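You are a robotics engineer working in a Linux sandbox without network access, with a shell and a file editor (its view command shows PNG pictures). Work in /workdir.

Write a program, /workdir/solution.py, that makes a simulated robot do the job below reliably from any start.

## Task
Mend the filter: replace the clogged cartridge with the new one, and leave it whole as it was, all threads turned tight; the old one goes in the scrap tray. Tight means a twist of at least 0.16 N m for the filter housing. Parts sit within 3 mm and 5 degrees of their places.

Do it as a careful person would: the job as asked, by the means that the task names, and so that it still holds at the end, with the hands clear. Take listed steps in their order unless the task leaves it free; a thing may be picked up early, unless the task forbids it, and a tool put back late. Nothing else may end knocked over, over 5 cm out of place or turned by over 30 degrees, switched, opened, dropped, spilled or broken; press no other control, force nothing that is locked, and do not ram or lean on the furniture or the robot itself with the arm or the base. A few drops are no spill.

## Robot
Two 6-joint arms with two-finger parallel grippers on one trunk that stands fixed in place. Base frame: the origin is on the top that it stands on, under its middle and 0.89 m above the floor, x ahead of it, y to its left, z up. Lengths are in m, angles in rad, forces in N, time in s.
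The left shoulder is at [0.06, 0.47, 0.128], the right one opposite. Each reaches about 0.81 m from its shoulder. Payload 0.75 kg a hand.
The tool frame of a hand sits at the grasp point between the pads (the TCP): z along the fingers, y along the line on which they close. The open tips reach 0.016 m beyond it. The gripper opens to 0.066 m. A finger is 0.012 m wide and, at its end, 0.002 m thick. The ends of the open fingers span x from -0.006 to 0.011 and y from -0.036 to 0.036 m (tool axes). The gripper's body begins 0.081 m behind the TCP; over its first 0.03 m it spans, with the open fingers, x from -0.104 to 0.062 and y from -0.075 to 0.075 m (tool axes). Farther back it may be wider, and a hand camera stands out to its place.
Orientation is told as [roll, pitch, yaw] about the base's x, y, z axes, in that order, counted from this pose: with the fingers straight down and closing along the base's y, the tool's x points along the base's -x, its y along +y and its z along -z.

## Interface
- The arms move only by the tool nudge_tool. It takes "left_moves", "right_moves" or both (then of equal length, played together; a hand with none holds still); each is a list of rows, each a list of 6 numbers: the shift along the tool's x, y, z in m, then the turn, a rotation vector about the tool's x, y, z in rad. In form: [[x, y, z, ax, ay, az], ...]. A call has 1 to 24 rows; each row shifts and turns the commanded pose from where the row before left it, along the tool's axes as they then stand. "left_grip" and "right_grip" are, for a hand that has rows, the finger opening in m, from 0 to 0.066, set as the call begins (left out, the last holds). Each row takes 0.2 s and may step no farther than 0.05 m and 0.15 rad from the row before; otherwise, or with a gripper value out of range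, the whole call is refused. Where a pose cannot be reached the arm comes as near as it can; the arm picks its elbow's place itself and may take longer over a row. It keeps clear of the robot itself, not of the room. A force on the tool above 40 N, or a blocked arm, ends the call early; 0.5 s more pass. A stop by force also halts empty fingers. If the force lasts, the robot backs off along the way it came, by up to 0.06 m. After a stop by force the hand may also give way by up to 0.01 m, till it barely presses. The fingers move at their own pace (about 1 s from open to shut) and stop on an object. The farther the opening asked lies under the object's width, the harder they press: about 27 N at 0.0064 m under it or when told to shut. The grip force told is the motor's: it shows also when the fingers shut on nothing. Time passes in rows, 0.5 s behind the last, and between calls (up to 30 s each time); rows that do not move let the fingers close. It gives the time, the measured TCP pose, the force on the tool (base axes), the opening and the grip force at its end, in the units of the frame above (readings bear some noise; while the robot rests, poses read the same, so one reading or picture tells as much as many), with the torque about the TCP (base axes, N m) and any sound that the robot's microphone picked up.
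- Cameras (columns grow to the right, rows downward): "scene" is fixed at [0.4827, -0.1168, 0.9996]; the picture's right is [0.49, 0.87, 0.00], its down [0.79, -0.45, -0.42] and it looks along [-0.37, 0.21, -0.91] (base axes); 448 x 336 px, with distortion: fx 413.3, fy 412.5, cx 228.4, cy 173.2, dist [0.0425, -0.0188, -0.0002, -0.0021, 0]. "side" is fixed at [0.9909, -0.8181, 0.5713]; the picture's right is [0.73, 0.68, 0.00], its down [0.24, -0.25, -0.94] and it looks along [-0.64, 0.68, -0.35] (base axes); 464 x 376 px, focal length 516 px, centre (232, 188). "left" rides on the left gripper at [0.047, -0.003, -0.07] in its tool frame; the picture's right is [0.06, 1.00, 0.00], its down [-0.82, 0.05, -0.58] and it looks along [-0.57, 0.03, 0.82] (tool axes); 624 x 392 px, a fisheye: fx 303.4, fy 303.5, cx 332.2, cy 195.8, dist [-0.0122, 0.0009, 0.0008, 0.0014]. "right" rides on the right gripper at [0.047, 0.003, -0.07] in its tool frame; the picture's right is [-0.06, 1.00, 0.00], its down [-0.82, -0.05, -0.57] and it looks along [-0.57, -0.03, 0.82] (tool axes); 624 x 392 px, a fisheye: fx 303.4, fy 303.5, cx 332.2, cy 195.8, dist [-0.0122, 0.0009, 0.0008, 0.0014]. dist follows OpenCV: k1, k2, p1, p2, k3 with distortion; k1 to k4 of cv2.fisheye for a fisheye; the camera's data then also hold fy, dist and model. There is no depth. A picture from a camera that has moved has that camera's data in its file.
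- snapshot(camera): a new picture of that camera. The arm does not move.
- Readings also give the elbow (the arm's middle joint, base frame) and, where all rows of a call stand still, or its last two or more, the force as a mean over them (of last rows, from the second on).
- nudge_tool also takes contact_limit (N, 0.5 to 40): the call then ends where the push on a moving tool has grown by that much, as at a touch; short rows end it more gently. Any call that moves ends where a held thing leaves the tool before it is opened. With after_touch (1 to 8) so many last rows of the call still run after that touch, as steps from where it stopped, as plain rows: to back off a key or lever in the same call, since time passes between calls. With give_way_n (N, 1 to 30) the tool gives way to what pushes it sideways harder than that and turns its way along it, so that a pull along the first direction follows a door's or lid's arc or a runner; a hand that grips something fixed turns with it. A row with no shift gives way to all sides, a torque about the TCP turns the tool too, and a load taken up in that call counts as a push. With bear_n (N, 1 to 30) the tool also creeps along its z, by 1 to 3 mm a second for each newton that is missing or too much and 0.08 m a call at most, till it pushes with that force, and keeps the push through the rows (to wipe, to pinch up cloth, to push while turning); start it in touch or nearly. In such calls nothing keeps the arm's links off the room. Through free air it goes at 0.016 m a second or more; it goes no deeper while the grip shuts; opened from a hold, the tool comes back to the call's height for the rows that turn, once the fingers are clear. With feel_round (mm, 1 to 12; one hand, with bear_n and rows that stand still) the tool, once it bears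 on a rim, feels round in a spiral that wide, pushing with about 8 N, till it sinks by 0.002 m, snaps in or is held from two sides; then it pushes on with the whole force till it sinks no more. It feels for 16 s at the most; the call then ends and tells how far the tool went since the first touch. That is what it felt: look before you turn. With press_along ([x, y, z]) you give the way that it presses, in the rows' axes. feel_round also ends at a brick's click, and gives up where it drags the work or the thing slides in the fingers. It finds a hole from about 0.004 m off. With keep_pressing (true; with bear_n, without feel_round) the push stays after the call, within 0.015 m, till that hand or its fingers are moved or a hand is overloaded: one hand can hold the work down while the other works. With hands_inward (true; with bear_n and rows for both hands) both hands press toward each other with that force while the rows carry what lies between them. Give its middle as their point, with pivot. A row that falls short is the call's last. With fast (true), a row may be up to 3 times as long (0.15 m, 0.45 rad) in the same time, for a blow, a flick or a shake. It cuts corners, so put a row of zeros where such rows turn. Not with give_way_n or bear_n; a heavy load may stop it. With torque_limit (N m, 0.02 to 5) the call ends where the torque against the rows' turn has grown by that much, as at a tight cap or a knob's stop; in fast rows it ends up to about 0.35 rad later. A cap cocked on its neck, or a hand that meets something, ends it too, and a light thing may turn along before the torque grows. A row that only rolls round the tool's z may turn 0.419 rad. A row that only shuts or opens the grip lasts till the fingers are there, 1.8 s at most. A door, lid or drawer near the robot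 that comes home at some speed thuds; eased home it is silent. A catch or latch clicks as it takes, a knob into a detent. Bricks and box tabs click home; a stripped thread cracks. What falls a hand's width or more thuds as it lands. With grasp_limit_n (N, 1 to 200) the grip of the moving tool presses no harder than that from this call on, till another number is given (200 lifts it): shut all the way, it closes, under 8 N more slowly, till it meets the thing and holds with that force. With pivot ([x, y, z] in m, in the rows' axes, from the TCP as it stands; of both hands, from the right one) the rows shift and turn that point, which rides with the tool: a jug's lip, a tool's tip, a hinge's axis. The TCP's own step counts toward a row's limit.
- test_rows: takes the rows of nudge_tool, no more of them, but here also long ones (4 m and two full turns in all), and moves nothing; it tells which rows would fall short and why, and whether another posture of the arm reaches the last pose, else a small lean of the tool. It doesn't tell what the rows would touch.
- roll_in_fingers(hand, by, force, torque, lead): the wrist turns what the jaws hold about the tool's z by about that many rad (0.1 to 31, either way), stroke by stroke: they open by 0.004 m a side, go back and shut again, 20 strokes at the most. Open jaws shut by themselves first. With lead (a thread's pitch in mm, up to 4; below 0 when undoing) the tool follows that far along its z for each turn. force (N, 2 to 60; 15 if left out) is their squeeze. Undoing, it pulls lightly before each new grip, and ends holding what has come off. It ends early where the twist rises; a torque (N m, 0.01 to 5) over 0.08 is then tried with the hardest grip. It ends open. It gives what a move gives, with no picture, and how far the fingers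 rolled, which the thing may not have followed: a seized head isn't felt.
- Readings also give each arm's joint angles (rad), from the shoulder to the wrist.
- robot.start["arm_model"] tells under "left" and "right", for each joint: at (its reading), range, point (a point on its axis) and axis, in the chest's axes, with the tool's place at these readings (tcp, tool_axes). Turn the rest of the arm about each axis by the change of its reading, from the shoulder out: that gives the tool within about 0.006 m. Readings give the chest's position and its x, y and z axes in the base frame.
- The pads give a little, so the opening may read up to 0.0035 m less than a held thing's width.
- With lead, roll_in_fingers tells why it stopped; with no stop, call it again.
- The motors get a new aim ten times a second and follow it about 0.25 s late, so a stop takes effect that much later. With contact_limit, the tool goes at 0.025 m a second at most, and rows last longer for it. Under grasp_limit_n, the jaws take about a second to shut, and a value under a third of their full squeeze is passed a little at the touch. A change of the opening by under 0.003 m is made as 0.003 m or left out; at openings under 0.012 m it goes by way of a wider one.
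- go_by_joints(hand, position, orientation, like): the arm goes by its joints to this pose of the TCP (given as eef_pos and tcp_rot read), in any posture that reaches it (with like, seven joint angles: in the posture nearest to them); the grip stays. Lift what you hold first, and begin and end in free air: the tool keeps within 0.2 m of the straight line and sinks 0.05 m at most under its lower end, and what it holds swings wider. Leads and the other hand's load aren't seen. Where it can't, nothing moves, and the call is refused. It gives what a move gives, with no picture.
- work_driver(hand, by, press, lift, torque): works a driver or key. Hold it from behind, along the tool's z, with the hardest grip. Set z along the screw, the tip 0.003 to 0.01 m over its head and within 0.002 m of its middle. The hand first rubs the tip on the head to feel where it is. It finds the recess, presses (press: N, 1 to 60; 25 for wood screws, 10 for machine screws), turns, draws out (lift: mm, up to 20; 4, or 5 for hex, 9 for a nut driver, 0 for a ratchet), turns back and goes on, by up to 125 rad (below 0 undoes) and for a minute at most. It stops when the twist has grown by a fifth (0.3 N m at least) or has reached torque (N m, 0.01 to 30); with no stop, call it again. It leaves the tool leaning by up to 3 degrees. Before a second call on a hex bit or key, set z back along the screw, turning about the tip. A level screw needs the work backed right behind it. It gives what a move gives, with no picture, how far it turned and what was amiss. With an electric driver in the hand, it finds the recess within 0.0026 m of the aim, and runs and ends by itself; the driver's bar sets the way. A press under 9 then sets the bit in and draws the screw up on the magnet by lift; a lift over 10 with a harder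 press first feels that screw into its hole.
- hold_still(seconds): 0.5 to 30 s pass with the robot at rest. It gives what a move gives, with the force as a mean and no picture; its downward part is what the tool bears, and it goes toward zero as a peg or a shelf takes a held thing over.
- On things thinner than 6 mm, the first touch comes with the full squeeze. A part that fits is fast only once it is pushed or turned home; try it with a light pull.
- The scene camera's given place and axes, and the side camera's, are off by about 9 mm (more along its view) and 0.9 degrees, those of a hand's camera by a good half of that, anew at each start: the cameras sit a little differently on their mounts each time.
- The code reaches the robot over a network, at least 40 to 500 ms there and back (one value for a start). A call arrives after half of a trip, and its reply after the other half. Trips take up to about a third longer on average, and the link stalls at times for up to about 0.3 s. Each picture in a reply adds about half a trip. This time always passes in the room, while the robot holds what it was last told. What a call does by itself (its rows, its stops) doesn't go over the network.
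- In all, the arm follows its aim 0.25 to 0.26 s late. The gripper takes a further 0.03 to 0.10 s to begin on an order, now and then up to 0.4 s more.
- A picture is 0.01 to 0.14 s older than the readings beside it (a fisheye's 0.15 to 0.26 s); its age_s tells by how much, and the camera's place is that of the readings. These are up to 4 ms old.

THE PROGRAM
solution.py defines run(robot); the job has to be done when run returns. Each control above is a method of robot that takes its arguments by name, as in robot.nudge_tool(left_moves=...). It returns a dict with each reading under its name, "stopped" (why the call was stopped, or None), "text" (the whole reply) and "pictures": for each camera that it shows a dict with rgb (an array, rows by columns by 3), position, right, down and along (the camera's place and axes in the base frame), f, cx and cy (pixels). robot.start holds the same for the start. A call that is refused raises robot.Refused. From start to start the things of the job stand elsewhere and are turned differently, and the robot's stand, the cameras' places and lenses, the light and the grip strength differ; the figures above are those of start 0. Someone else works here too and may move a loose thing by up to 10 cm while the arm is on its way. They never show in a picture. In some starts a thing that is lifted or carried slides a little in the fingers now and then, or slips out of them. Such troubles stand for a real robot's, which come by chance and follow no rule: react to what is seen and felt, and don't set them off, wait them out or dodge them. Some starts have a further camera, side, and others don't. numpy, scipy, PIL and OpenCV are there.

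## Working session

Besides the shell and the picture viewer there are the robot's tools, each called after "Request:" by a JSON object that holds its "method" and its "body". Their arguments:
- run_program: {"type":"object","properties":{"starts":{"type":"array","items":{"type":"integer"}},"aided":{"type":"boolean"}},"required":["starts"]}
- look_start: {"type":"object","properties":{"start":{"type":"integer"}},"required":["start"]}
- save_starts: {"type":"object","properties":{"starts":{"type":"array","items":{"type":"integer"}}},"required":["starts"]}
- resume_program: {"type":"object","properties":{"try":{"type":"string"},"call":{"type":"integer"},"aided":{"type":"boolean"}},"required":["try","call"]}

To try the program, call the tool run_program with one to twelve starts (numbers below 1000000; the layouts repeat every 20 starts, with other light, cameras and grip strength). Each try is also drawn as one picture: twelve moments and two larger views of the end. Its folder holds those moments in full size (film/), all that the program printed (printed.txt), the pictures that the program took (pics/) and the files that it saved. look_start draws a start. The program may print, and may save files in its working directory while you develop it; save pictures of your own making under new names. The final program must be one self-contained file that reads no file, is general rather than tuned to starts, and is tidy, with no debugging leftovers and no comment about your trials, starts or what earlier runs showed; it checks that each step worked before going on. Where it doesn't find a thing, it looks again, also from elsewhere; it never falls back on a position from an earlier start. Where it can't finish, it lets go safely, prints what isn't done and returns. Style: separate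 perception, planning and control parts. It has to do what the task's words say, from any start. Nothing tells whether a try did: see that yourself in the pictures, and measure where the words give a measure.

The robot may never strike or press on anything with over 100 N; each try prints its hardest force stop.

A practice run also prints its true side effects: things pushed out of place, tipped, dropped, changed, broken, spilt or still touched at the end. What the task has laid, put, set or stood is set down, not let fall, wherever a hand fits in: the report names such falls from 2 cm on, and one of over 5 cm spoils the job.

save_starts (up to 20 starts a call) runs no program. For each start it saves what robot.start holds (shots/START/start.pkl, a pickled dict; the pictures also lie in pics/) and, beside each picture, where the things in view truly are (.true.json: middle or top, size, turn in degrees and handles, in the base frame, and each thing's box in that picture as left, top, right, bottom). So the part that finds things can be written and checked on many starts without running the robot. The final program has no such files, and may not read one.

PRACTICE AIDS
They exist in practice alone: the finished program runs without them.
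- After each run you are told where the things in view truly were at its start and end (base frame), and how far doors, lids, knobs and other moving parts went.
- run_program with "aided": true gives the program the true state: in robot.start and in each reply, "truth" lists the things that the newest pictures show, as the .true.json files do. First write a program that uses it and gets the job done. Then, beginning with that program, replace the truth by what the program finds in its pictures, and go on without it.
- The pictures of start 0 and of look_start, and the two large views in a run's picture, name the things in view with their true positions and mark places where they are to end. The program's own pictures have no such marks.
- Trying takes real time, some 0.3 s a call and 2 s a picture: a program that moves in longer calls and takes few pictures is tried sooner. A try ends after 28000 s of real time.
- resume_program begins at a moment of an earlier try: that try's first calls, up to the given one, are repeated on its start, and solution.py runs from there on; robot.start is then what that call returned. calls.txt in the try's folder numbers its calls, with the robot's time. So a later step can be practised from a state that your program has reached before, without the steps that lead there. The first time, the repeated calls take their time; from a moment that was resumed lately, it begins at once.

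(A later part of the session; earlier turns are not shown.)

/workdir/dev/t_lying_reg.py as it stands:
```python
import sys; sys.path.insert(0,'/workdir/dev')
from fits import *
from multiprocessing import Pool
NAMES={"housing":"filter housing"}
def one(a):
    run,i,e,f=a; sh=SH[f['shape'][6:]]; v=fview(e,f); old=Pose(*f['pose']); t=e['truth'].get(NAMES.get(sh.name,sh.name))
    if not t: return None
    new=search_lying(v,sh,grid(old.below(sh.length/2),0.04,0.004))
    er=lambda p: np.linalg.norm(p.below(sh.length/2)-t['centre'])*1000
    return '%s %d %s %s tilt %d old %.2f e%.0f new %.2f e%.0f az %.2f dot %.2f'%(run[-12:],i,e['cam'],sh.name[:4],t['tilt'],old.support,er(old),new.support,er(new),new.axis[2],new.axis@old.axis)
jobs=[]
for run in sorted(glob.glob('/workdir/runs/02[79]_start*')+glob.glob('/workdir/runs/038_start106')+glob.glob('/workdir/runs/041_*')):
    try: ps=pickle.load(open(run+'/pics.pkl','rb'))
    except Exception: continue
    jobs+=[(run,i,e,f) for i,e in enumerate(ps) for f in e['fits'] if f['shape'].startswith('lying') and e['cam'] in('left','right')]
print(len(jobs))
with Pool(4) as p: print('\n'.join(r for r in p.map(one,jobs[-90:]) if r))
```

```bash
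cd /workdir; grep -vE "offs|spot/|fit new cartridge r0.(04|14)|free_hands" runs/042_start217/trace.txt | cut -c1-200 | sed -n 5,45p; sed -i 's/^with Pool.*/with Pool(2) as p:\n    for r in p.imap(one,jobs[-60:]): r and print(r,flush=True)/' dev/t_lying_reg.py; (OMP_NUM_THREADS=1 OPENBLAS_NUM_THREADS=1 timeout 555 python dev/t_lying_reg.py)
```

```text
#17 t333 r rest/travel/go n13   p [303.6, -421.1, 325.6] gap 66.0 Fz -6.1 Tz 0.12  
   pic6 lying new cartridge sup 0.50 flipped 0.40 top [128.3, -370.6, 87.8] axis [-0.15 -0.68  0.71] ([0.136, -0.334, 0.057], 40, 'err', [0.2, -0.7, -6.6])
#19 t352 r find_lying/feel_down/go n8   p [302.4, -422.3, 251.3] gap 66.0 Fz 3.6 Tz -0.00  
#20 t356 r find_lying/feel_down/go n14   p [101.7, -325.1, 251.1] gap 66.0 Fz -3.5 Tz -0.12  
#21 t358 r find_lying/feel_down/go n5   p [103.6, -329.0, 231.9] gap 66.0 Fz 2.9 Tz 0.12  
#22 t359 r find_lying/feel_down/go n6  {'contact_limit': 16} p [102.8, -327.3, 224.1] gap 66.0 Fz 2.3 Tz 0.04  
   pic7 lying new cartridge sup 0.54 flipped 0.39 top [130.6, -372.2, 98.7] axis [-0.12 -0.65  0.75] ([0.136, -0.334, 0.057], 40, 'err', [0.7, -4.0, 2.3])
#24 t379 r find_lying/feel_down/go n6   p [102.2, -327.6, 249.3] gap 66.0 Fz -5.1 Tz -0.05  
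#25 t381 r find_lying/feel_down/go n5   p [112.0, -334.2, 250.5] gap 66.0 Fz 2.1 Tz 0.12  
#26 t383 r find_lying/feel_down/go n5   p [113.6, -334.0, 230.4] gap 66.0 Fz 3.7 Tz 0.08  
#27 t387 r find_lying/feel_down/go n14  {'contact_limit': 16} p [113.1, -332.9, 163.6] gap 66.0 Fz 2.9 Tz -0.04  
   pic8 lying new cartridge sup 0.49 flipped 0.41 top [129.9, -372.1, 98.7] axis [-0.12 -0.65  0.75] ([0.136, -0.334, 0.057], 40, 'err', [0.1, -4.0, 2.3])
#29 t407 r take_lying/feel_down/go n8   p [113.0, -332.9, 249.0] gap 66.0 Fz -4.6 Tz -0.01  
#31 t414 r take_lying/feel_down/go n31   p [130.3, -367.6, 250.1] gap 66.0 Fz 2.2 Tz -0.08  
#32 t416 r take_lying/feel_down/go n5   p [131.2, -366.6, 230.0] gap 66.0 Fz 3.5 Tz -0.10  
#33 t423 r take_lying/feel_down/go n24  {'contact_limit': 16} p [130.0, -366.6, 96.5] gap 66.0 Fz 3.8 Tz 0.03  
#34 t425 r take_lying/take/grip n1 0  p [129.8, -366.7, 96.1] gap 41.1 Fz 2.4 Tz 0.03  
#35 t429 r stand_up/take_lying/go n16   p [131.4, -367.3, 248.8] foot [142.8, -304.9, 171.8] Fz -6.0 Tz 0.03  
#38 t441 r stand_up/take_lying/go n50   p [131.4, -366.9, 250.7] foot [94.0, -418.3, 173.7] Fz -3.5 Tz 0.12  
#39 t445 r pick_up_fallen/stand_up/go n20   p [179.8, -298.0, 246.3] foot [116.0, -298.4, 169.5] Fz -5.8 Tz -0.12  
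#40 t451 r stand_up/carry/go n24   p [176.1, -301.4, 184.1] foot [176.9, -299.3, 84.3] Fz 2.7 Tz 0.08  
#41 t452 r set_down/carry/go n5   p [177.8, -301.2, 181.9] foot [178.2, -299.6, 82.1] Fz 1.4 Tz 0.06  
#42 t454 r set_down/carry/go n6   p [178.6, -301.5, 143.2] foot [180.3, -299.8, 43.4] Fz 2.5 Tz 0.07  
   pic9 fit new cartridge r0.008 sup 0.64 top [177.6, -301.7, 144.8] d [-1.4, -2.3, -4.0] ax [-2.6 -4.6] T [0.18, -0.294, 0.094] tilt 5 yaw 52.0 err [-0.0, -3.5, -1.5]
#44 t457 r set_down/carry/go n7   p [180.6, -298.5, 121.0] foot [180.7, -297.8, 17.3] Fz 2.5 Tz 0.06  
#45 t460 r set_down/lower/go n10   p [180.4, -295.6, 106.5] foot [181.3, -294.7, 2.8] Fz 6.2 Tz -0.02  
#46 t461 r release/open_fingers/grip n1 0.0451  p [180.2, -295.9, 104.0] gap 45.0 Fz 3.6 Tz -0.01  
#47 t462 r release/open_fingers/grip n1 0.066  p [180.1, -296.0, 103.8] gap 66.0 Fz 3.5 Tz 0.05  
   pic10 fit new cartridge r0.02 sup 0.77 top [177.5, -294.3, 107.6] d [-2.9, 1.4, -0.2] ax [-1.8  0.1] T [0.178, -0.291, 0.057] tilt 0 yaw 52.0 err [1.2, -3.3, -1.9]
#49 t465 r set_down/release/go n8   p [182.4, -297.3, 145.6] gap 66.0 Fz -4.9 Tz 0.03  
   pic11 fit new cartridge r0.02 sup 0.85 top [178.5, -294.2, 107.1] d [-2.9, 0.5, -1.9] ax [-1.2  0.7] T [0.178, -0.291, 0.057] tilt 0 yaw 52.0 err [1.6, -3.8, -2.4]
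===== fit_new call 50
#51 t470 r reach_for/straddle/go n22   p [160.3, -291.4, 145.0] gap 66.0 Fz -3.6 Tz -0.12  
   pic12 fit new cartridge r0.025 sup 0.97 top [174.7, -291.4, 109.0] d [-0.8, 0.9, 0.0] ax [0.2 0.3] T [0.178, -0.291, 0.057] tilt 0 yaw 52.0 err [-3.5, -0.7, -0.5]
#53 t473 r straddle/centre/go n7   p [176.6, -291.2, 109.9] gap 66.0 Fz 4.2 Tz 0.06  
#54 t474 r straddle/centre/trim n4   p [176.0, -292.6, 109.2] gap 66.0 Fz 2.1 Tz 0.06  
   pic13 fit new cartridge r0.015 sup 0.91 top [176.4, -291.7, 110.2] d [0.3, 0.5, 1.2] ax [0.  0.2] T [0.178, -0.291, 0.057] tilt 0 yaw 52.0 err [-1.6, -0.9, 0.7]
#56 t476 r fit_new/take/grip n1 0  p [176.9, -292.4, 107.8] gap 40.3 Fz 2.6 Tz 0.02  
#57 t480 r attempt/fit_new/go n14   p [177.4, -294.1, 324.0] foot [177.8, -294.9, 219.3] Fz -7.1 Tz 0.05  
   pic14 fit new cartridge r0.008 sup 0.65 top [223.4, -77.3, 322.1] d [-0.1, -0.2, 1.1] ax [0.8 0. ] T [0.224, -0.077, 0.269] tilt 1 yaw 119.0 err [-1.3, -0.3, 0.6]
   pic14 fit neck r0.04 sup 1.00 top [136.2, -19.3, 36.2] d [-5.8, -1.3, -0.8] ax [-0.4  0.3] 
95
s/027_start8 25 left hous tilt 90 old 0.49 e110 new 0.48 e111 az -0.05 dot 1.00
s/027_start8 26 left hous tilt 90 old 0.43 e110 new 0.38 e137 az -0.06 dot 0.49
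s/027_start8 28 left hous tilt 90 old 0.51 e111 new 0.50 e111 az -0.05 dot 1.00
s/027_start8 29 left hous tilt 90 old 0.36 e111 new 0.41 e108 az -0.02 dot 1.00
s/027_start8 30 left hous tilt 90 old 0.30 e215 new 0.36 e225 az 0.57 dot 0.81
s/027_start8 31 right hous tilt 90 old 0.35 e62 new 0.80 e26 az 0.08 dot 0.87
s/027_start8 32 left hous tilt 90 old 0.48 e12 new 0.50 e11 az 0.05 dot 1.00
s/027_start8 33 left hous tilt 90 old 0.53 e9 new 0.54 e9 az 0.04 dot 1.00
s/027_start8 35 left hous tilt 90 old 0.77 e9 new 0.76 e9 az -0.01 dot 1.00
s/027_start8 36 left hous tilt 90 old 0.67 e10 new 0.67 e10 az -0.01 dot 1.00
s/027_start8 54 left clog tilt 90 old 0.84 e11 new 0.78 e10 az 0.03 dot 0.99
s/027_start8 55 left clog tilt 90 old 0.77 e10 new 0.73 e10 az -0.06 dot 1.00
s/029_start1 10 right new  tilt 86 old 0.73 e2 new 0.72 e2 az 0.06 dot 1.00
s/029_start1 11 right new  tilt 86 old 0.57 e2 new 0.55 e2 az -0.05 dot 1.00
/029_start11 10 left new  tilt 84 old 0.66 e14 new 0.65 e14 az -0.00 dot 1.00
/029_start11 11 left new  tilt 84 old 0.61 e13 new 0.60 e13 az -0.06 dot 1.00
/029_start12 11 left new  tilt 0 old 0.39 e116 new 0.41 e116 az 0.02 dot 1.00
/029_start12 12 right new  tilt 0 old 0.14 e153 new 0.21 e148 az -0.04 dot 0.99
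/029_start12 13 right new  tilt 0 old 0.24 e68 new 0.34 e38 az 0.67 dot 0.78
/029_start14 10 left new  tilt 0 old 0.28 e470 new 0.28 e479 az 0.01 dot 0.99
/029_start14 11 right new  tilt 0 old 0.33 e162 new 0.32 e166 az 0.02 dot 1.00
/029_start16 13 left new  tilt 85 old 0.69 e11 new 0.69 e11 az -0.01 dot -1.00
/029_start16 14 left new  tilt 85 old 0.61 e8 new 0.62 e8 az 0.07 dot 1.00
/029_start18 10 right new  tilt 84 old 0.65 e46 new 0.66 e46 az 0.02 dot 1.00
/029_start18 11 right new  tilt 84 old 0.50 e33 new 0.58 e33 az 0.05 dot 1.00
/029_start19 9 right new  tilt 96 old 0.79 e13 new 0.79 e13 az -0.10 dot 1.00
/029_start19 10 right new  tilt 96 old 0.77 e12 new 0.76 e12 az -0.13 dot 1.00
/029_start19 18 right new  tilt 96 old 0.79 e13 new 0.77 e13 az -0.09 dot 1.00
/029_start19 19 right new  tilt 96 old 0.76 e12 new 0.74 e12 az -0.12 dot 1.00
/029_start19 21 right new  tilt 90 old 0.72 e6 new 0.73 e6 az -0.03 dot 1.00
/029_start19 22 right new  tilt 90 old 0.68 e7 new 0.68 e7 az -0.00 dot 1.00
s/029_start4 10 left new  tilt 90 old 0.30 e679 new 0.31 e677 az 0.56 dot -0.81
s/029_start4 11 right new  tilt 90 old 0.31 e660 new 0.29 e658 az -0.02 dot 1.00
s/029_start4 19 left new  tilt 90 old 0.33 e670 new 0.36 e670 az -0.07 dot 1.00
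s/029_start4 20 right new  tilt 90 old 0.27 e648 new 0.31 e650 az 0.64 dot -0.85
s/029_start4 21 right new  tilt 90 old 0.27 e249 new 0.34 e253 az -0.02 dot 0.81
s/029_start4 29 left new  tilt 90 old 0.34 e672 new 0.36 e676 az 0.01 dot -0.99
s/029_start4 30 right new  tilt 90 old 0.25 e646 new 0.27 e648 az 0.65 dot 0.77
s/029_start4 31 right new  tilt 90 old 0.28 e251 new 0.34 e255 az 0.00 dot 0.83
s/029_start4 39 left new  tilt 90 old 0.35 e744 new 0.43 e737 az 0.00 dot -0.98
s/029_start4 47 left new  tilt 90 old 0.39 e743 new 0.42 e738 az 0.00 dot 1.00
/029_start40 10 left new  tilt 90 old 0.68 e10 new 0.70 e10 az -0.06 dot 1.00
/029_start40 11 left new  tilt 90 old 0.62 e8 new 0.63 e8 az -0.03 dot 1.00
s/029_start7 8 left new  tilt 90 old 0.73 e12 new 0.76 e12 az -0.01 dot 1.00
s/029_start7 9 left new  tilt 90 old 0.63 e10 new 0.57 e10 az 0.02 dot 1.00
038_start106 57 left hous tilt 0 old 0.31 e290 new 0.36 e285 az -0.10 dot 0.99
038_start106 59 left hous tilt 0 old 0.39 e290 new 0.40 e283 az 0.01 dot 0.99
038_start106 60 left hous tilt 0 old 0.47 e191 new 0.48 e191 az 0.04 dot 1.00
038_start106 61 left hous tilt 0 old 0.30 e207 new 0.39 e239 az -0.03 dot 0.59
038_start106 62 right hous tilt 0 old 0.37 e239 new 0.44 e225 az -0.01 dot -0.99
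038_start106 63 left hous tilt 0 old 0.32 e264 new 0.34 e249 az 0.64 dot -0.34
041_start217 7 right new  tilt 40 old 0.50 e4 new 0.51 e4 az 0.78 dot 1.00
041_start217 8 right new  tilt 40 old 0.48 e5 new 0.44 e2 az 0.77 dot -1.00
041_start217 11 right new  tilt 90 old 0.65 e5 new 0.61 e5 az 0.06 dot 1.00
041_start217 12 right new  tilt 90 old 0.57 e4 new 0.56 e4 az 0.05 dot 1.00
```

```bash
cd /workdir && ls && cat build.sh && ./build.sh && wc solution.py && awk 'length>120' solution.py | wc -l && python -c "import solution" && diff dev/solution_039.py solution.py
```

```text
__pycache__
build.sh
dev
pics
runs
shots
solution.py
src
start0
v
#!/bin/bash
# build.sh [dev]
cd /workdir
cat src/[a-z]_*.py > solution.py
if [ "$1" = dev ]; then cat dev/tail.py $2 >> solution.py; fi
python3 -m py_compile solution.py && wc -l solution.py
1403 solution.py
 1403  7609 64797 solution.py
0
369,371c369,371
< def search_lying(view, shape, middles):
<     """The pose that fits best for a part that lies on its side, with its middle over one of some places."""
<     shape, guesses = LYING[shape], []
---
> def fit_fallen(view, shape, middles, slant, count):
>     """The pose that fits best for a part whose axis rises at about a slant, with its middle over one of some places."""
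>     middles, guesses = middles * [1, 1, 0] + (shape.radius + 0.003 + shape.length / 2 * np.sin(slant)) * UP, []
373,375c373,376
<         tops = middles.reshape(-1, 3) * [1, 1, 0] + (shape.radius + 0.003) * UP + shape.length / 2 * heading(yaw)
<         scores = contrast(view, shape.head, Pose(tops, heading(yaw)), 0.004)
<         guesses.append(Pose(tops[np.argmax(scores)], heading(yaw), support=scores.max()))
---
>         axis = np.cos(slant) * heading(yaw) + np.sin(slant) * UP
>         tops = middles.reshape(-1, 3) + shape.length / 2 * axis
>         scores = contrast(view, shape.head, Pose(tops, axis), 0.004)
>         guesses.append(Pose(tops[np.argmax(scores)], axis, support=scores.max()))
377,379c378,387
<     found = best_fit(search(view, shape, guess, 0.004, 0.08, 0.01) for guess in guesses[:6])
<     both_ways = found, Pose(found.below(shape.length - 0.007), -found.axis)
<     return best_fit([found] + [fit_contours(view, shape, guess, 0.15) for guess in both_ways])
---
>     return best_fit(search(view, shape, guess, 0.004, 0.08, 0.01) for guess in guesses[:count])
> 
> 
> def search_lying(view, shape, middles):
>     """The pose that fits best for a part that lies on its side, either way round, or leans on something."""
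>     shape = LYING[shape]
>     flat = fit_fallen(view, shape, middles, 0.0, 6)
>     both_ways = flat, Pose(flat.below(shape.length - 0.007), -flat.axis)
>     return best_fit([flat, fit_fallen(view, shape, middles, 0.7, 3)]
>                     + [fit_contours(view, shape, guess, 0.15) for guess in both_ways])
991c999
<     for height in (TRAVEL_HEIGHT - 0.025, 1.25 * part.shape.length):
---
>     for close in (False, True):
992a1001
>         height = middle[2] + part.shape.length if close else TRAVEL_HEIGHT - 0.025
997c1006
<         if lying.support < GOOD_FIT:
---
>         if lying.support < GOOD_FIT or lying.axis[2] > 0.9:
1019,1022c1028,1032
<     if not take_lying(arm, part, lying, -0.45):
<         lean = next((lean for lean in (0.0, 0.45) if take_lying(arm, part, lying, lean)), None)
<         if lean is None:
<             raise Trouble(f"the {part.shape.name} lies where the hand can't get at it")
---
>     leans = (-0.45, 0.0, 0.45) if lying.axis[2] < 0.4 else (0.0, 0.45, -0.45)
>     lean = next((lean for lean in leans if take_lying(arm, part, lying, lean)), None)
>     if lean is None:
>         raise Trouble(f"the {part.shape.name} lies where the hand can't get at it")
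>     if arm.held.axis[2] > -0.25:
```

Request:
{"method": "run_program", "body": {"starts": [304,305,306,307,308,309,310,311,312,313,314,315]}}

```text
start 304: the program ran to its end; ended at 607 s after 374 calls; force stops 0; side effects: none; picture: runs/043_start304/film.png
truly, at the start (base frame, m): water filter base middle [0.171, -0.019, 0.098], turned -74.0 degrees; new cartridge middle [0.043, -0.297, 0.057], turned -80.0 degrees; filter housing middle [0.158, 0.026, 0.093], turned -74.0 degrees; scrap top [0.044, 0.25, 0.004], turned -71.0 degrees; water filter leaflet middle [0.452, -0.06, 0.133], turned -72.0 degrees; blue saucer tray middle [0.08, -0.291, 0.006], turned -80.0 degrees; scrap tray middle [0.044, 0.25, 0.015], turned -71.0 degrees
truly, at the end (base frame, m): water filter base middle [0.17, -0.018, 0.098], turned -75.0 degrees; new cartridge middle [0.158, 0.026, 0.078], turned -1.0 degrees; filter housing middle [0.158, 0.026, 0.093], turned 55.0 degrees; clogged cartridge middle [0.057, 0.269, 0.057], turned -88.0 degrees; scrap top [0.044, 0.25, 0.004], turned -71.0 degrees; blue saucer tray middle [0.08, -0.291, 0.006], turned -80.0 degrees
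The filter has its new cartridge and is tight; the old one is in the scrap tray.

start 305: the program ran to its end; ended at 563 s after 349 calls; force stops 0; side effects: none; picture: runs/043_start305/film.png
truly, at the start (base frame, m): water filter base middle [0.178, -0.013, 0.098], turned -123.0 degrees; new cartridge middle [0.034, -0.246, 0.057], turned -85.0 degrees; filter housing middle [0.203, 0.026, 0.093], turned -123.0 degrees; scrap top [0.128, 0.257, 0.004], turned -61.0 degrees; water filter leaflet middle [0.463, -0.021, 0.133], turned -91.0 degrees; scrap tray middle [0.128, 0.257, 0.015], turned -61.0 degrees; blue saucer tray middle [0.072, -0.243, 0.006], turned -85.0 degrees
truly, at the end (base frame, m): water filter base middle [0.179, -0.012, 0.098], turned -123.0 degrees; new cartridge middle [0.204, 0.027, 0.078], turned -10.0 degrees; filter housing middle [0.204, 0.026, 0.093], turned 9.0 degrees; clogged cartridge middle [0.119, 0.231, 0.057], turned -125.0 degrees; scrap top [0.128, 0.257, 0.004], turned -61.0 degrees; scrap tray middle [0.128, 0.257, 0.015], turned -61.0 degrees; blue saucer tray middle [0.072, -0.243, 0.006], turned -85.0 degrees
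The filter has its new cartridge and is tight; the old one is in the scrap tray.

start 306: the program ran to its end; ended at 643 s after 360 calls; force stops 0; side effects: none; picture: runs/043_start306/film.png
truly, at the start (base frame, m): water filter base middle [0.175, -0.009, 0.098], turned -107.0 degrees; new cartridge middle [0.06, -0.271, 0.057], turned -111.0 degrees; filter housing middle [0.188, 0.035, 0.093], turned -107.0 degrees; scrap top [0.151, 0.252, 0.004], turned -60.0 degrees; water filter leaflet middle [0.424, -0.112, 0.133], turned -97.0 degrees; scrap tray middle [0.151, 0.252, 0.015], turned -60.0 degrees; blue saucer tray middle [0.095, -0.284, 0.006], turned -111.0 degrees
truly, at the end (base frame, m): water filter base middle [0.175, -0.009, 0.098], turned -107.0 degrees; new cartridge middle [0.188, 0.035, 0.078], turned -37.0 degrees; filter housing middle [0.188, 0.035, 0.093], turned 21.0 degrees; clogged cartridge middle [0.17, 0.265, 0.057], turned -97.0 degrees; scrap top [0.151, 0.252, 0.004], turned -60.0 degrees; scrap tray middle [0.151, 0.252, 0.015], turned -60.0 degrees; blue saucer tray middle [0.095, -0.284, 0.006], turned -111.0 degrees; water filter leaflet middle [0.424, -0.112, 0.133], turned -97.0 degrees
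The filter has its new cartridge and is tight; the old one is in the scrap tray.

start 307: the program ran to its end; ended at 584 s after 370 calls; force stops 0; side effects: none; picture: runs/043_start307/film.png
truly, at the start (base frame, m): water filter base middle [0.185, 0.029, 0.098], turned 99.0 degrees; new cartridge middle [0.176, 0.265, 0.057], turned 75.0 degrees; filter housing middle [0.192, -0.016, 0.093], turned 99.0 degrees; scrap top [0.074, -0.234, 0.004], turned 93.0 degrees; blue saucer tray middle [0.14, 0.274, 0.006], turned 75.0 degrees; scrap tray middle [0.074, -0.234, 0.015], turned 93.0 degrees
truly, at the end (base frame, m): water filter base middle [0.185, 0.029, 0.098], turned 99.0 degrees; new cartridge middle [0.192, -0.016, 0.078], turned 2.0 degrees; filter housing middle [0.193, -0.016, 0.093], turned -134.0 degrees; clogged cartridge middle [0.082, -0.239, 0.057], turned 111.0 degrees; scrap top [0.074, -0.233, 0.004], turned 93.0 degrees; blue saucer tray middle [0.14, 0.274, 0.006], turned 75.0 degrees; scrap tray middle [0.074, -0.233, 0.015], turned 93.0 degrees
The filter has its new cartridge and is tight; the old one is in the scrap tray.

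start 308: the program ran to its end; ended at 610 s after 374 calls; force stops 0; side effects: none; picture: runs/043_start308/film.png
truly, at the start (base frame, m): water filter base middle [0.262, -0.024, 0.098], turned -82.0 degrees; new cartridge middle [0.155, -0.275, 0.057], turned -120.0 degrees; filter housing middle [0.255, 0.022, 0.093], turned -82.0 degrees; scrap top [0.171, 0.239, 0.004], turned -92.0 degrees; water filter leaflet middle [0.492, -0.077, 0.133], turned -88.0 degrees; scrap tray middle [0.171, 0.239, 0.015], turned -92.0 degrees; blue saucer tray middle [0.188, -0.294, 0.006], turned -120.0 degrees
truly, at the end (base frame, m): water filter base middle [0.262, -0.024, 0.098], turned -82.0 degrees; new cartridge middle [0.255, 0.022, 0.078], turned -52.0 degrees; filter housing middle [0.255, 0.022, 0.093], turned 30.0 degrees; clogged cartridge middle [0.188, 0.245, 0.057], turned -75.0 degrees; scrap top [0.171, 0.239, 0.004], turned -92.0 degrees; blue saucer tray middle [0.188, -0.294, 0.006], turned -120.0 degrees; scrap tray middle [0.171, 0.239, 0.015], turned -92.0 degrees
The filter has its new cartridge and is tight; the old one is in the scrap tray.

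start 309: the program ran to its end; ended at 681 s after 385 calls; force stops 0; side effects: none; picture: runs/043_start309/film.png
truly, at the start (base frame, m): water filter base middle [0.142, 0.04, 0.098], turned 95.0 degrees; new cartridge middle [0.109, 0.282, 0.057], turned 78.0 degrees; filter housing middle [0.146, -0.006, 0.093], turned 95.0 degrees; scrap top [0.147, -0.257, 0.004], turned 77.0 degrees; scrap tray middle [0.147, -0.257, 0.015], turned 77.0 degrees; blue saucer tray middle [0.072, 0.289, 0.006], turned 78.0 degrees
truly, at the end (base frame, m): water filter base middle [0.142, 0.04, 0.098], turned 95.0 degrees; new cartridge middle [0.146, -0.006, 0.078], turned -1.0 degrees; filter housing middle [0.146, -0.006, 0.093], turned -139.0 degrees; clogged cartridge middle [0.155, -0.257, 0.057], turned 81.0 degrees; scrap top [0.147, -0.257, 0.004], turned 77.0 degrees; scrap tray middle [0.147, -0.257, 0.015], turned 77.0 degrees; blue saucer tray middle [0.072, 0.289, 0.006], turned 78.0 degrees
The filter has its new cartridge and is tight; the old one is in the scrap tray.

start 310: the program ran to its end; ended at 672 s after 356 calls; force stops 0; side effects: none; picture: runs/043_start310/film.png
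truly, at the start (base frame, m): water filter base middle [0.184, 0.032, 0.098], turned 106.0 degrees; new cartridge middle [0.161, 0.271, 0.057], turned 97.0 degrees; filter housing middle [0.197, -0.012, 0.093], turned 106.0 degrees; scrap top [0.058, -0.241, 0.004], turned 100.0 degrees; blue saucer tray middle [0.123, 0.266, 0.006], turned 97.0 degrees; scrap tray middle [0.058, -0.241, 0.015], turned 100.0 degrees
truly, at the end (base frame, m): water filter base middle [0.184, 0.032, 0.098], turned 106.0 degrees; new cartridge middle [0.197, -0.012, 0.078], turned 22.0 degrees; filter housing middle [0.197, -0.012, 0.093], turned -13.0 degrees; clogged cartridge middle [0.049, -0.223, 0.057], turned 126.0 degrees; scrap top [0.058, -0.241, 0.004], turned 100.0 degrees; blue saucer tray middle [0.123, 0.266, 0.006], turned 97.0 degrees; scrap tray middle [0.058, -0.241, 0.015], turned 100.0 degrees
The filter has its new cartridge and is tight; the old one is in the scrap tray.

start 311: the program ran to its end; ended at 588 s after 370 calls; force stops 0; side effects: none; picture: runs/043_start311/film.png
truly, at the start (base frame, m): water filter base middle [0.186, 0.033, 0.098], turned 81.0 degrees; new cartridge middle [0.125, 0.259, 0.057], turned 80.0 degrees; filter housing middle [0.179, -0.012, 0.093], turned 81.0 degrees; scrap top [0.097, -0.231, 0.004], turned 77.0 degrees; blue saucer tray middle [0.088, 0.265, 0.006], turned 80.0 degrees; scrap tray middle [0.097, -0.231, 0.015], turned 77.0 degrees
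truly, at the end (base frame, m): water filter base middle [0.186, 0.033, 0.098], turned 81.0 degrees; new cartridge middle [0.18, -0.012, 0.078], turned 1.0 degrees; filter housing middle [0.179, -0.012, 0.093], turned -152.0 degrees; clogged cartridge middle [0.097, -0.242, 0.057], turned 88.0 degrees; scrap top [0.097, -0.231, 0.004], turned 77.0 degrees; blue saucer tray middle [0.088, 0.265, 0.006], turned 80.0 degrees; scrap tray middle [0.097, -0.231, 0.015], turned 77.0 degrees
The filter has its new cartridge and is tight; the old one is in the scrap tray.

start 312: the program ran to its end; ended at 1215 s after 556 calls; force stops 0; side effects: none; picture: runs/043_start312/film.png
truly, at the start (base frame, m): water filter base middle [0.149, -0.016, 0.098], turned -103.0 degrees; new cartridge middle [0.136, -0.258, 0.057], turned -110.0 degrees; filter housing middle [0.159, 0.029, 0.093], turned -103.0 degrees; scrap top [0.085, 0.258, 0.004], turned -96.0 degrees; water filter leaflet middle [0.461, -0.09, 0.133], turned -111.0 degrees; blue saucer tray middle [0.172, -0.272, 0.006], turned -110.0 degrees; scrap tray middle [0.085, 0.258, 0.015], turned -96.0 degrees
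truly, at the end (base frame, m): water filter base middle [0.149, -0.016, 0.098], turned -103.0 degrees; new cartridge middle [0.159, 0.03, 0.078], turned 180.0 degrees; filter housing middle [0.159, 0.029, 0.093], turned 8.0 degrees; clogged cartridge middle [0.102, 0.255, 0.057], turned -109.0 degrees; scrap top [0.085, 0.257, 0.004], turned -96.0 degrees; blue saucer tray middle [0.188, -0.276, 0.006], turned -108.0 degrees; scrap tray middle [0.085, 0.257, 0.015], turned -96.0 degrees
The filter has its new cartridge and is tight; the old one is in the scrap tray.

start 313: the program ran to its end; ended at 765 s after 422 calls; force stops 0; side effects: none; picture: runs/043_start313/film.png
truly, at the start (base frame, m): water filter base middle [0.158, -0.035, 0.098], turned -108.0 degrees; new cartridge middle [0.081, -0.28, 0.057], turned -74.0 degrees; filter housing middle [0.171, 0.009, 0.093], turned -108.0 degrees; scrap top [0.17, 0.238, 0.004], turned -53.0 degrees; water filter leaflet middle [0.431, 0.035, 0.133], turned -99.0 degrees; blue saucer tray middle [0.117, -0.27, 0.006], turned -74.0 degrees; scrap tray middle [0.17, 0.238, 0.015], turned -53.0 degrees
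truly, at the end (base frame, m): water filter base middle [0.158, -0.034, 0.098], turned -107.0 degrees; new cartridge middle [0.171, 0.01, 0.078], turned -2.0 degrees; filter housing middle [0.172, 0.01, 0.093], turned 33.0 degrees; clogged cartridge middle [0.172, 0.218, 0.057], turned -98.0 degrees; scrap top [0.17, 0.238, 0.004], turned -53.0 degrees; scrap tray middle [0.17, 0.238, 0.015], turned -53.0 degrees; blue saucer tray middle [0.117, -0.27, 0.006], turned -74.0 degrees
The filter has its new cartridge and is tight; the old one is in the scrap tray.

start 314: the program ran to its end; ended at 709 s after 371 calls; force stops 0; side effects: none; picture: runs/043_start314/film.png
truly, at the start (base frame, m): water filter base middle [0.191, -0.007, 0.098], turned -104.0 degrees; new cartridge middle [0.166, -0.229, 0.057], turned -105.0 degrees; filter housing middle [0.202, 0.037, 0.093], turned -104.0 degrees; scrap top [0.157, 0.274, 0.004], turned -96.0 degrees; water filter leaflet middle [0.496, -0.144, 0.133], turned -71.0 degrees; blue saucer tray middle [0.203, -0.239, 0.006], turned -105.0 degrees; scrap tray middle [0.157, 0.274, 0.015], turned -96.0 degrees
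truly, at the end (base frame, m): water filter base middle [0.191, -0.007, 0.098], turned -104.0 degrees; new cartridge middle [0.203, 0.038, 0.078], turned -30.0 degrees; filter housing middle [0.202, 0.038, 0.093], turned 32.0 degrees; clogged cartridge middle [0.15, 0.265, 0.057], turned -99.0 degrees; scrap top [0.157, 0.273, 0.004], turned -96.0 degrees; scrap tray middle [0.157, 0.273, 0.015], turned -96.0 degrees; blue saucer tray middle [0.202, -0.239, 0.006], turned -105.0 degrees; water filter leaflet middle [0.496, -0.144, 0.133], turned -71.0 degrees
The filter has its new cartridge and is tight; the old one is in the scrap tray.

start 315: the program ran to its end; ended at 644 s after 359 calls; force stops 0; side effects: none; picture: runs/043_start315/film.png
truly, at the start (base frame, m): water filter base middle [0.216, -0.019, 0.098], turned -86.0 degrees; new cartridge middle [0.111, -0.263, 0.057], turned -70.0 degrees; filter housing middle [0.212, 0.027, 0.093], turned -86.0 degrees; scrap top [0.173, 0.266, 0.004], turned -91.0 degrees; water filter leaflet middle [0.455, 0.072, 0.133], turned -74.0 degrees; scrap tray middle [0.173, 0.266, 0.015], turned -91.0 degrees; blue saucer tray middle [0.146, -0.25, 0.006], turned -70.0 degrees
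truly, at the end (base frame, m): water filter base middle [0.216, -0.019, 0.098], turned -86.0 degrees; new cartridge middle [0.213, 0.028, 0.078], turned 3.0 degrees; filter housing middle [0.212, 0.027, 0.093], turned 52.0 degrees; clogged cartridge middle [0.178, 0.255, 0.057], turned -76.0 degrees; scrap top [0.173, 0.265, 0.004], turned -91.0 degrees; scrap tray middle [0.173, 0.265, 0.015], turned -91.0 degrees; blue saucer tray middle [0.146, -0.25, 0.006], turned -70.0 degrees
The filter has its new cartridge and is tight; the old one is in the scrap tray.
```

```bash
cd /workdir; for s in 312 313 309; do echo == $s; cat runs/043_start$s/printed.txt; ls runs/043_start$s/pics | grep -c png; done; cat dev/sheet.py; ls runs/043_start312 runs/043_start312/pics | head -150
```

```text
== 312
The filter has its new cartridge and is tight; the old one is in the scrap tray.
105
== 313
The filter has its new cartridge and is tight; the old one is in the scrap tray.
82
== 309
The filter has its new cartridge and is tight; the old one is in the scrap tray.
77
import sys,glob,json
from PIL import Image, ImageDraw
run,a,b=sys.argv[1],int(sys.argv[2]),int(sys.argv[3])
fs=sorted(glob.glob(f'/workdir/runs/{run}/pics/*.png'))[a:b]
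W,H,C=260,163,7
im=Image.new('RGB',(W*C,H*((len(fs)+C-1)//C)))
for i,f in enumerate(fs):
    p=Image.open(f).resize((W,H)); ImageDraw.Draw(p).text((3,3),f"{a+i} {f.split('/')[-1]}",fill='yellow'); im.paste(p,(i%C*W,i//C*H))
im.save(sys.argv[4] if len(sys.argv)>4 else '/workdir/v/m.png')
runs/043_start312:
calls.txt
film
film.png
pics
printed.txt
solution.py

runs/043_start312/pics:
000_left.json
000_left.png
000_right.json
000_right.png
000_scene.json
000_scene.png
000_side.json
000_side.png
004_scene.json
004_scene.png
008_left.json
008_left.png
011_left.json
011_left.png
013_left.json
013_left.png
016_left.json
016_left.png
018_left.json
018_left.png
024_left.json
024_left.png
028_left.json
028_left.png
030_left.json
030_left.png
039_left.json
039_left.png
045_left.json
045_left.png
053_left.json
053_left.png
063_left.json
063_left.png
074_left.json
074_left.png
080_left.json
080_left.png
089_left.json
089_left.png
096_left.json
096_left.png
107_left.json
107_left.png
115_left.json
115_left.png
121_left.json
121_left.png
123_left.json
123_left.png
128_left.json
128_left.png
138_left.json
138_left.png
143_left.json
143_left.png
148_left.json
148_left.png
152_left.json
152_left.png
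157_left.json
157_left.png
160_left.json
160_left.png
162_left.json
162_left.png
166_left.json
166_left.png
172_left.json
172_left.png
173_scene.json
173_scene.png
176_left.json
176_left.png
181_left.json
181_left.png
184_left.json
184_left.png
188_scene.json
188_scene.png
191_right.json
191_right.png
195_right.json
195_right.png
197_right.json
197_right.png
199_right.json
199_right.png
210_right.json
210_right.png
212_right.json
212_right.png
215_right.json
215_right.png
217_right.json
217_right.png
219_right.json
219_right.png
227_scene.json
227_scene.png
233_right.json
233_right.png
239_right.json
239_right.png
270_right.json
270_right.png
279_scene.json
279_scene.png
286_right.json
286_right.png
292_right.json
292_right.png
309_right.json
309_right.png
311_right.json
311_right.png
313_right.json
313_right.png
316_right.json
316_right.png
318_right.json
318_right.png
325_scene.json
325_scene.png
327_side.json
327_side.png
332_left.json
332_left.png
339_right.json
339_right.png
348_right.json
348_right.png
353_right.json
353_right.png
370_right.json
370_right.png
375_right.json
375_right.png
377_right.json
377_right.png
379_right.json
```

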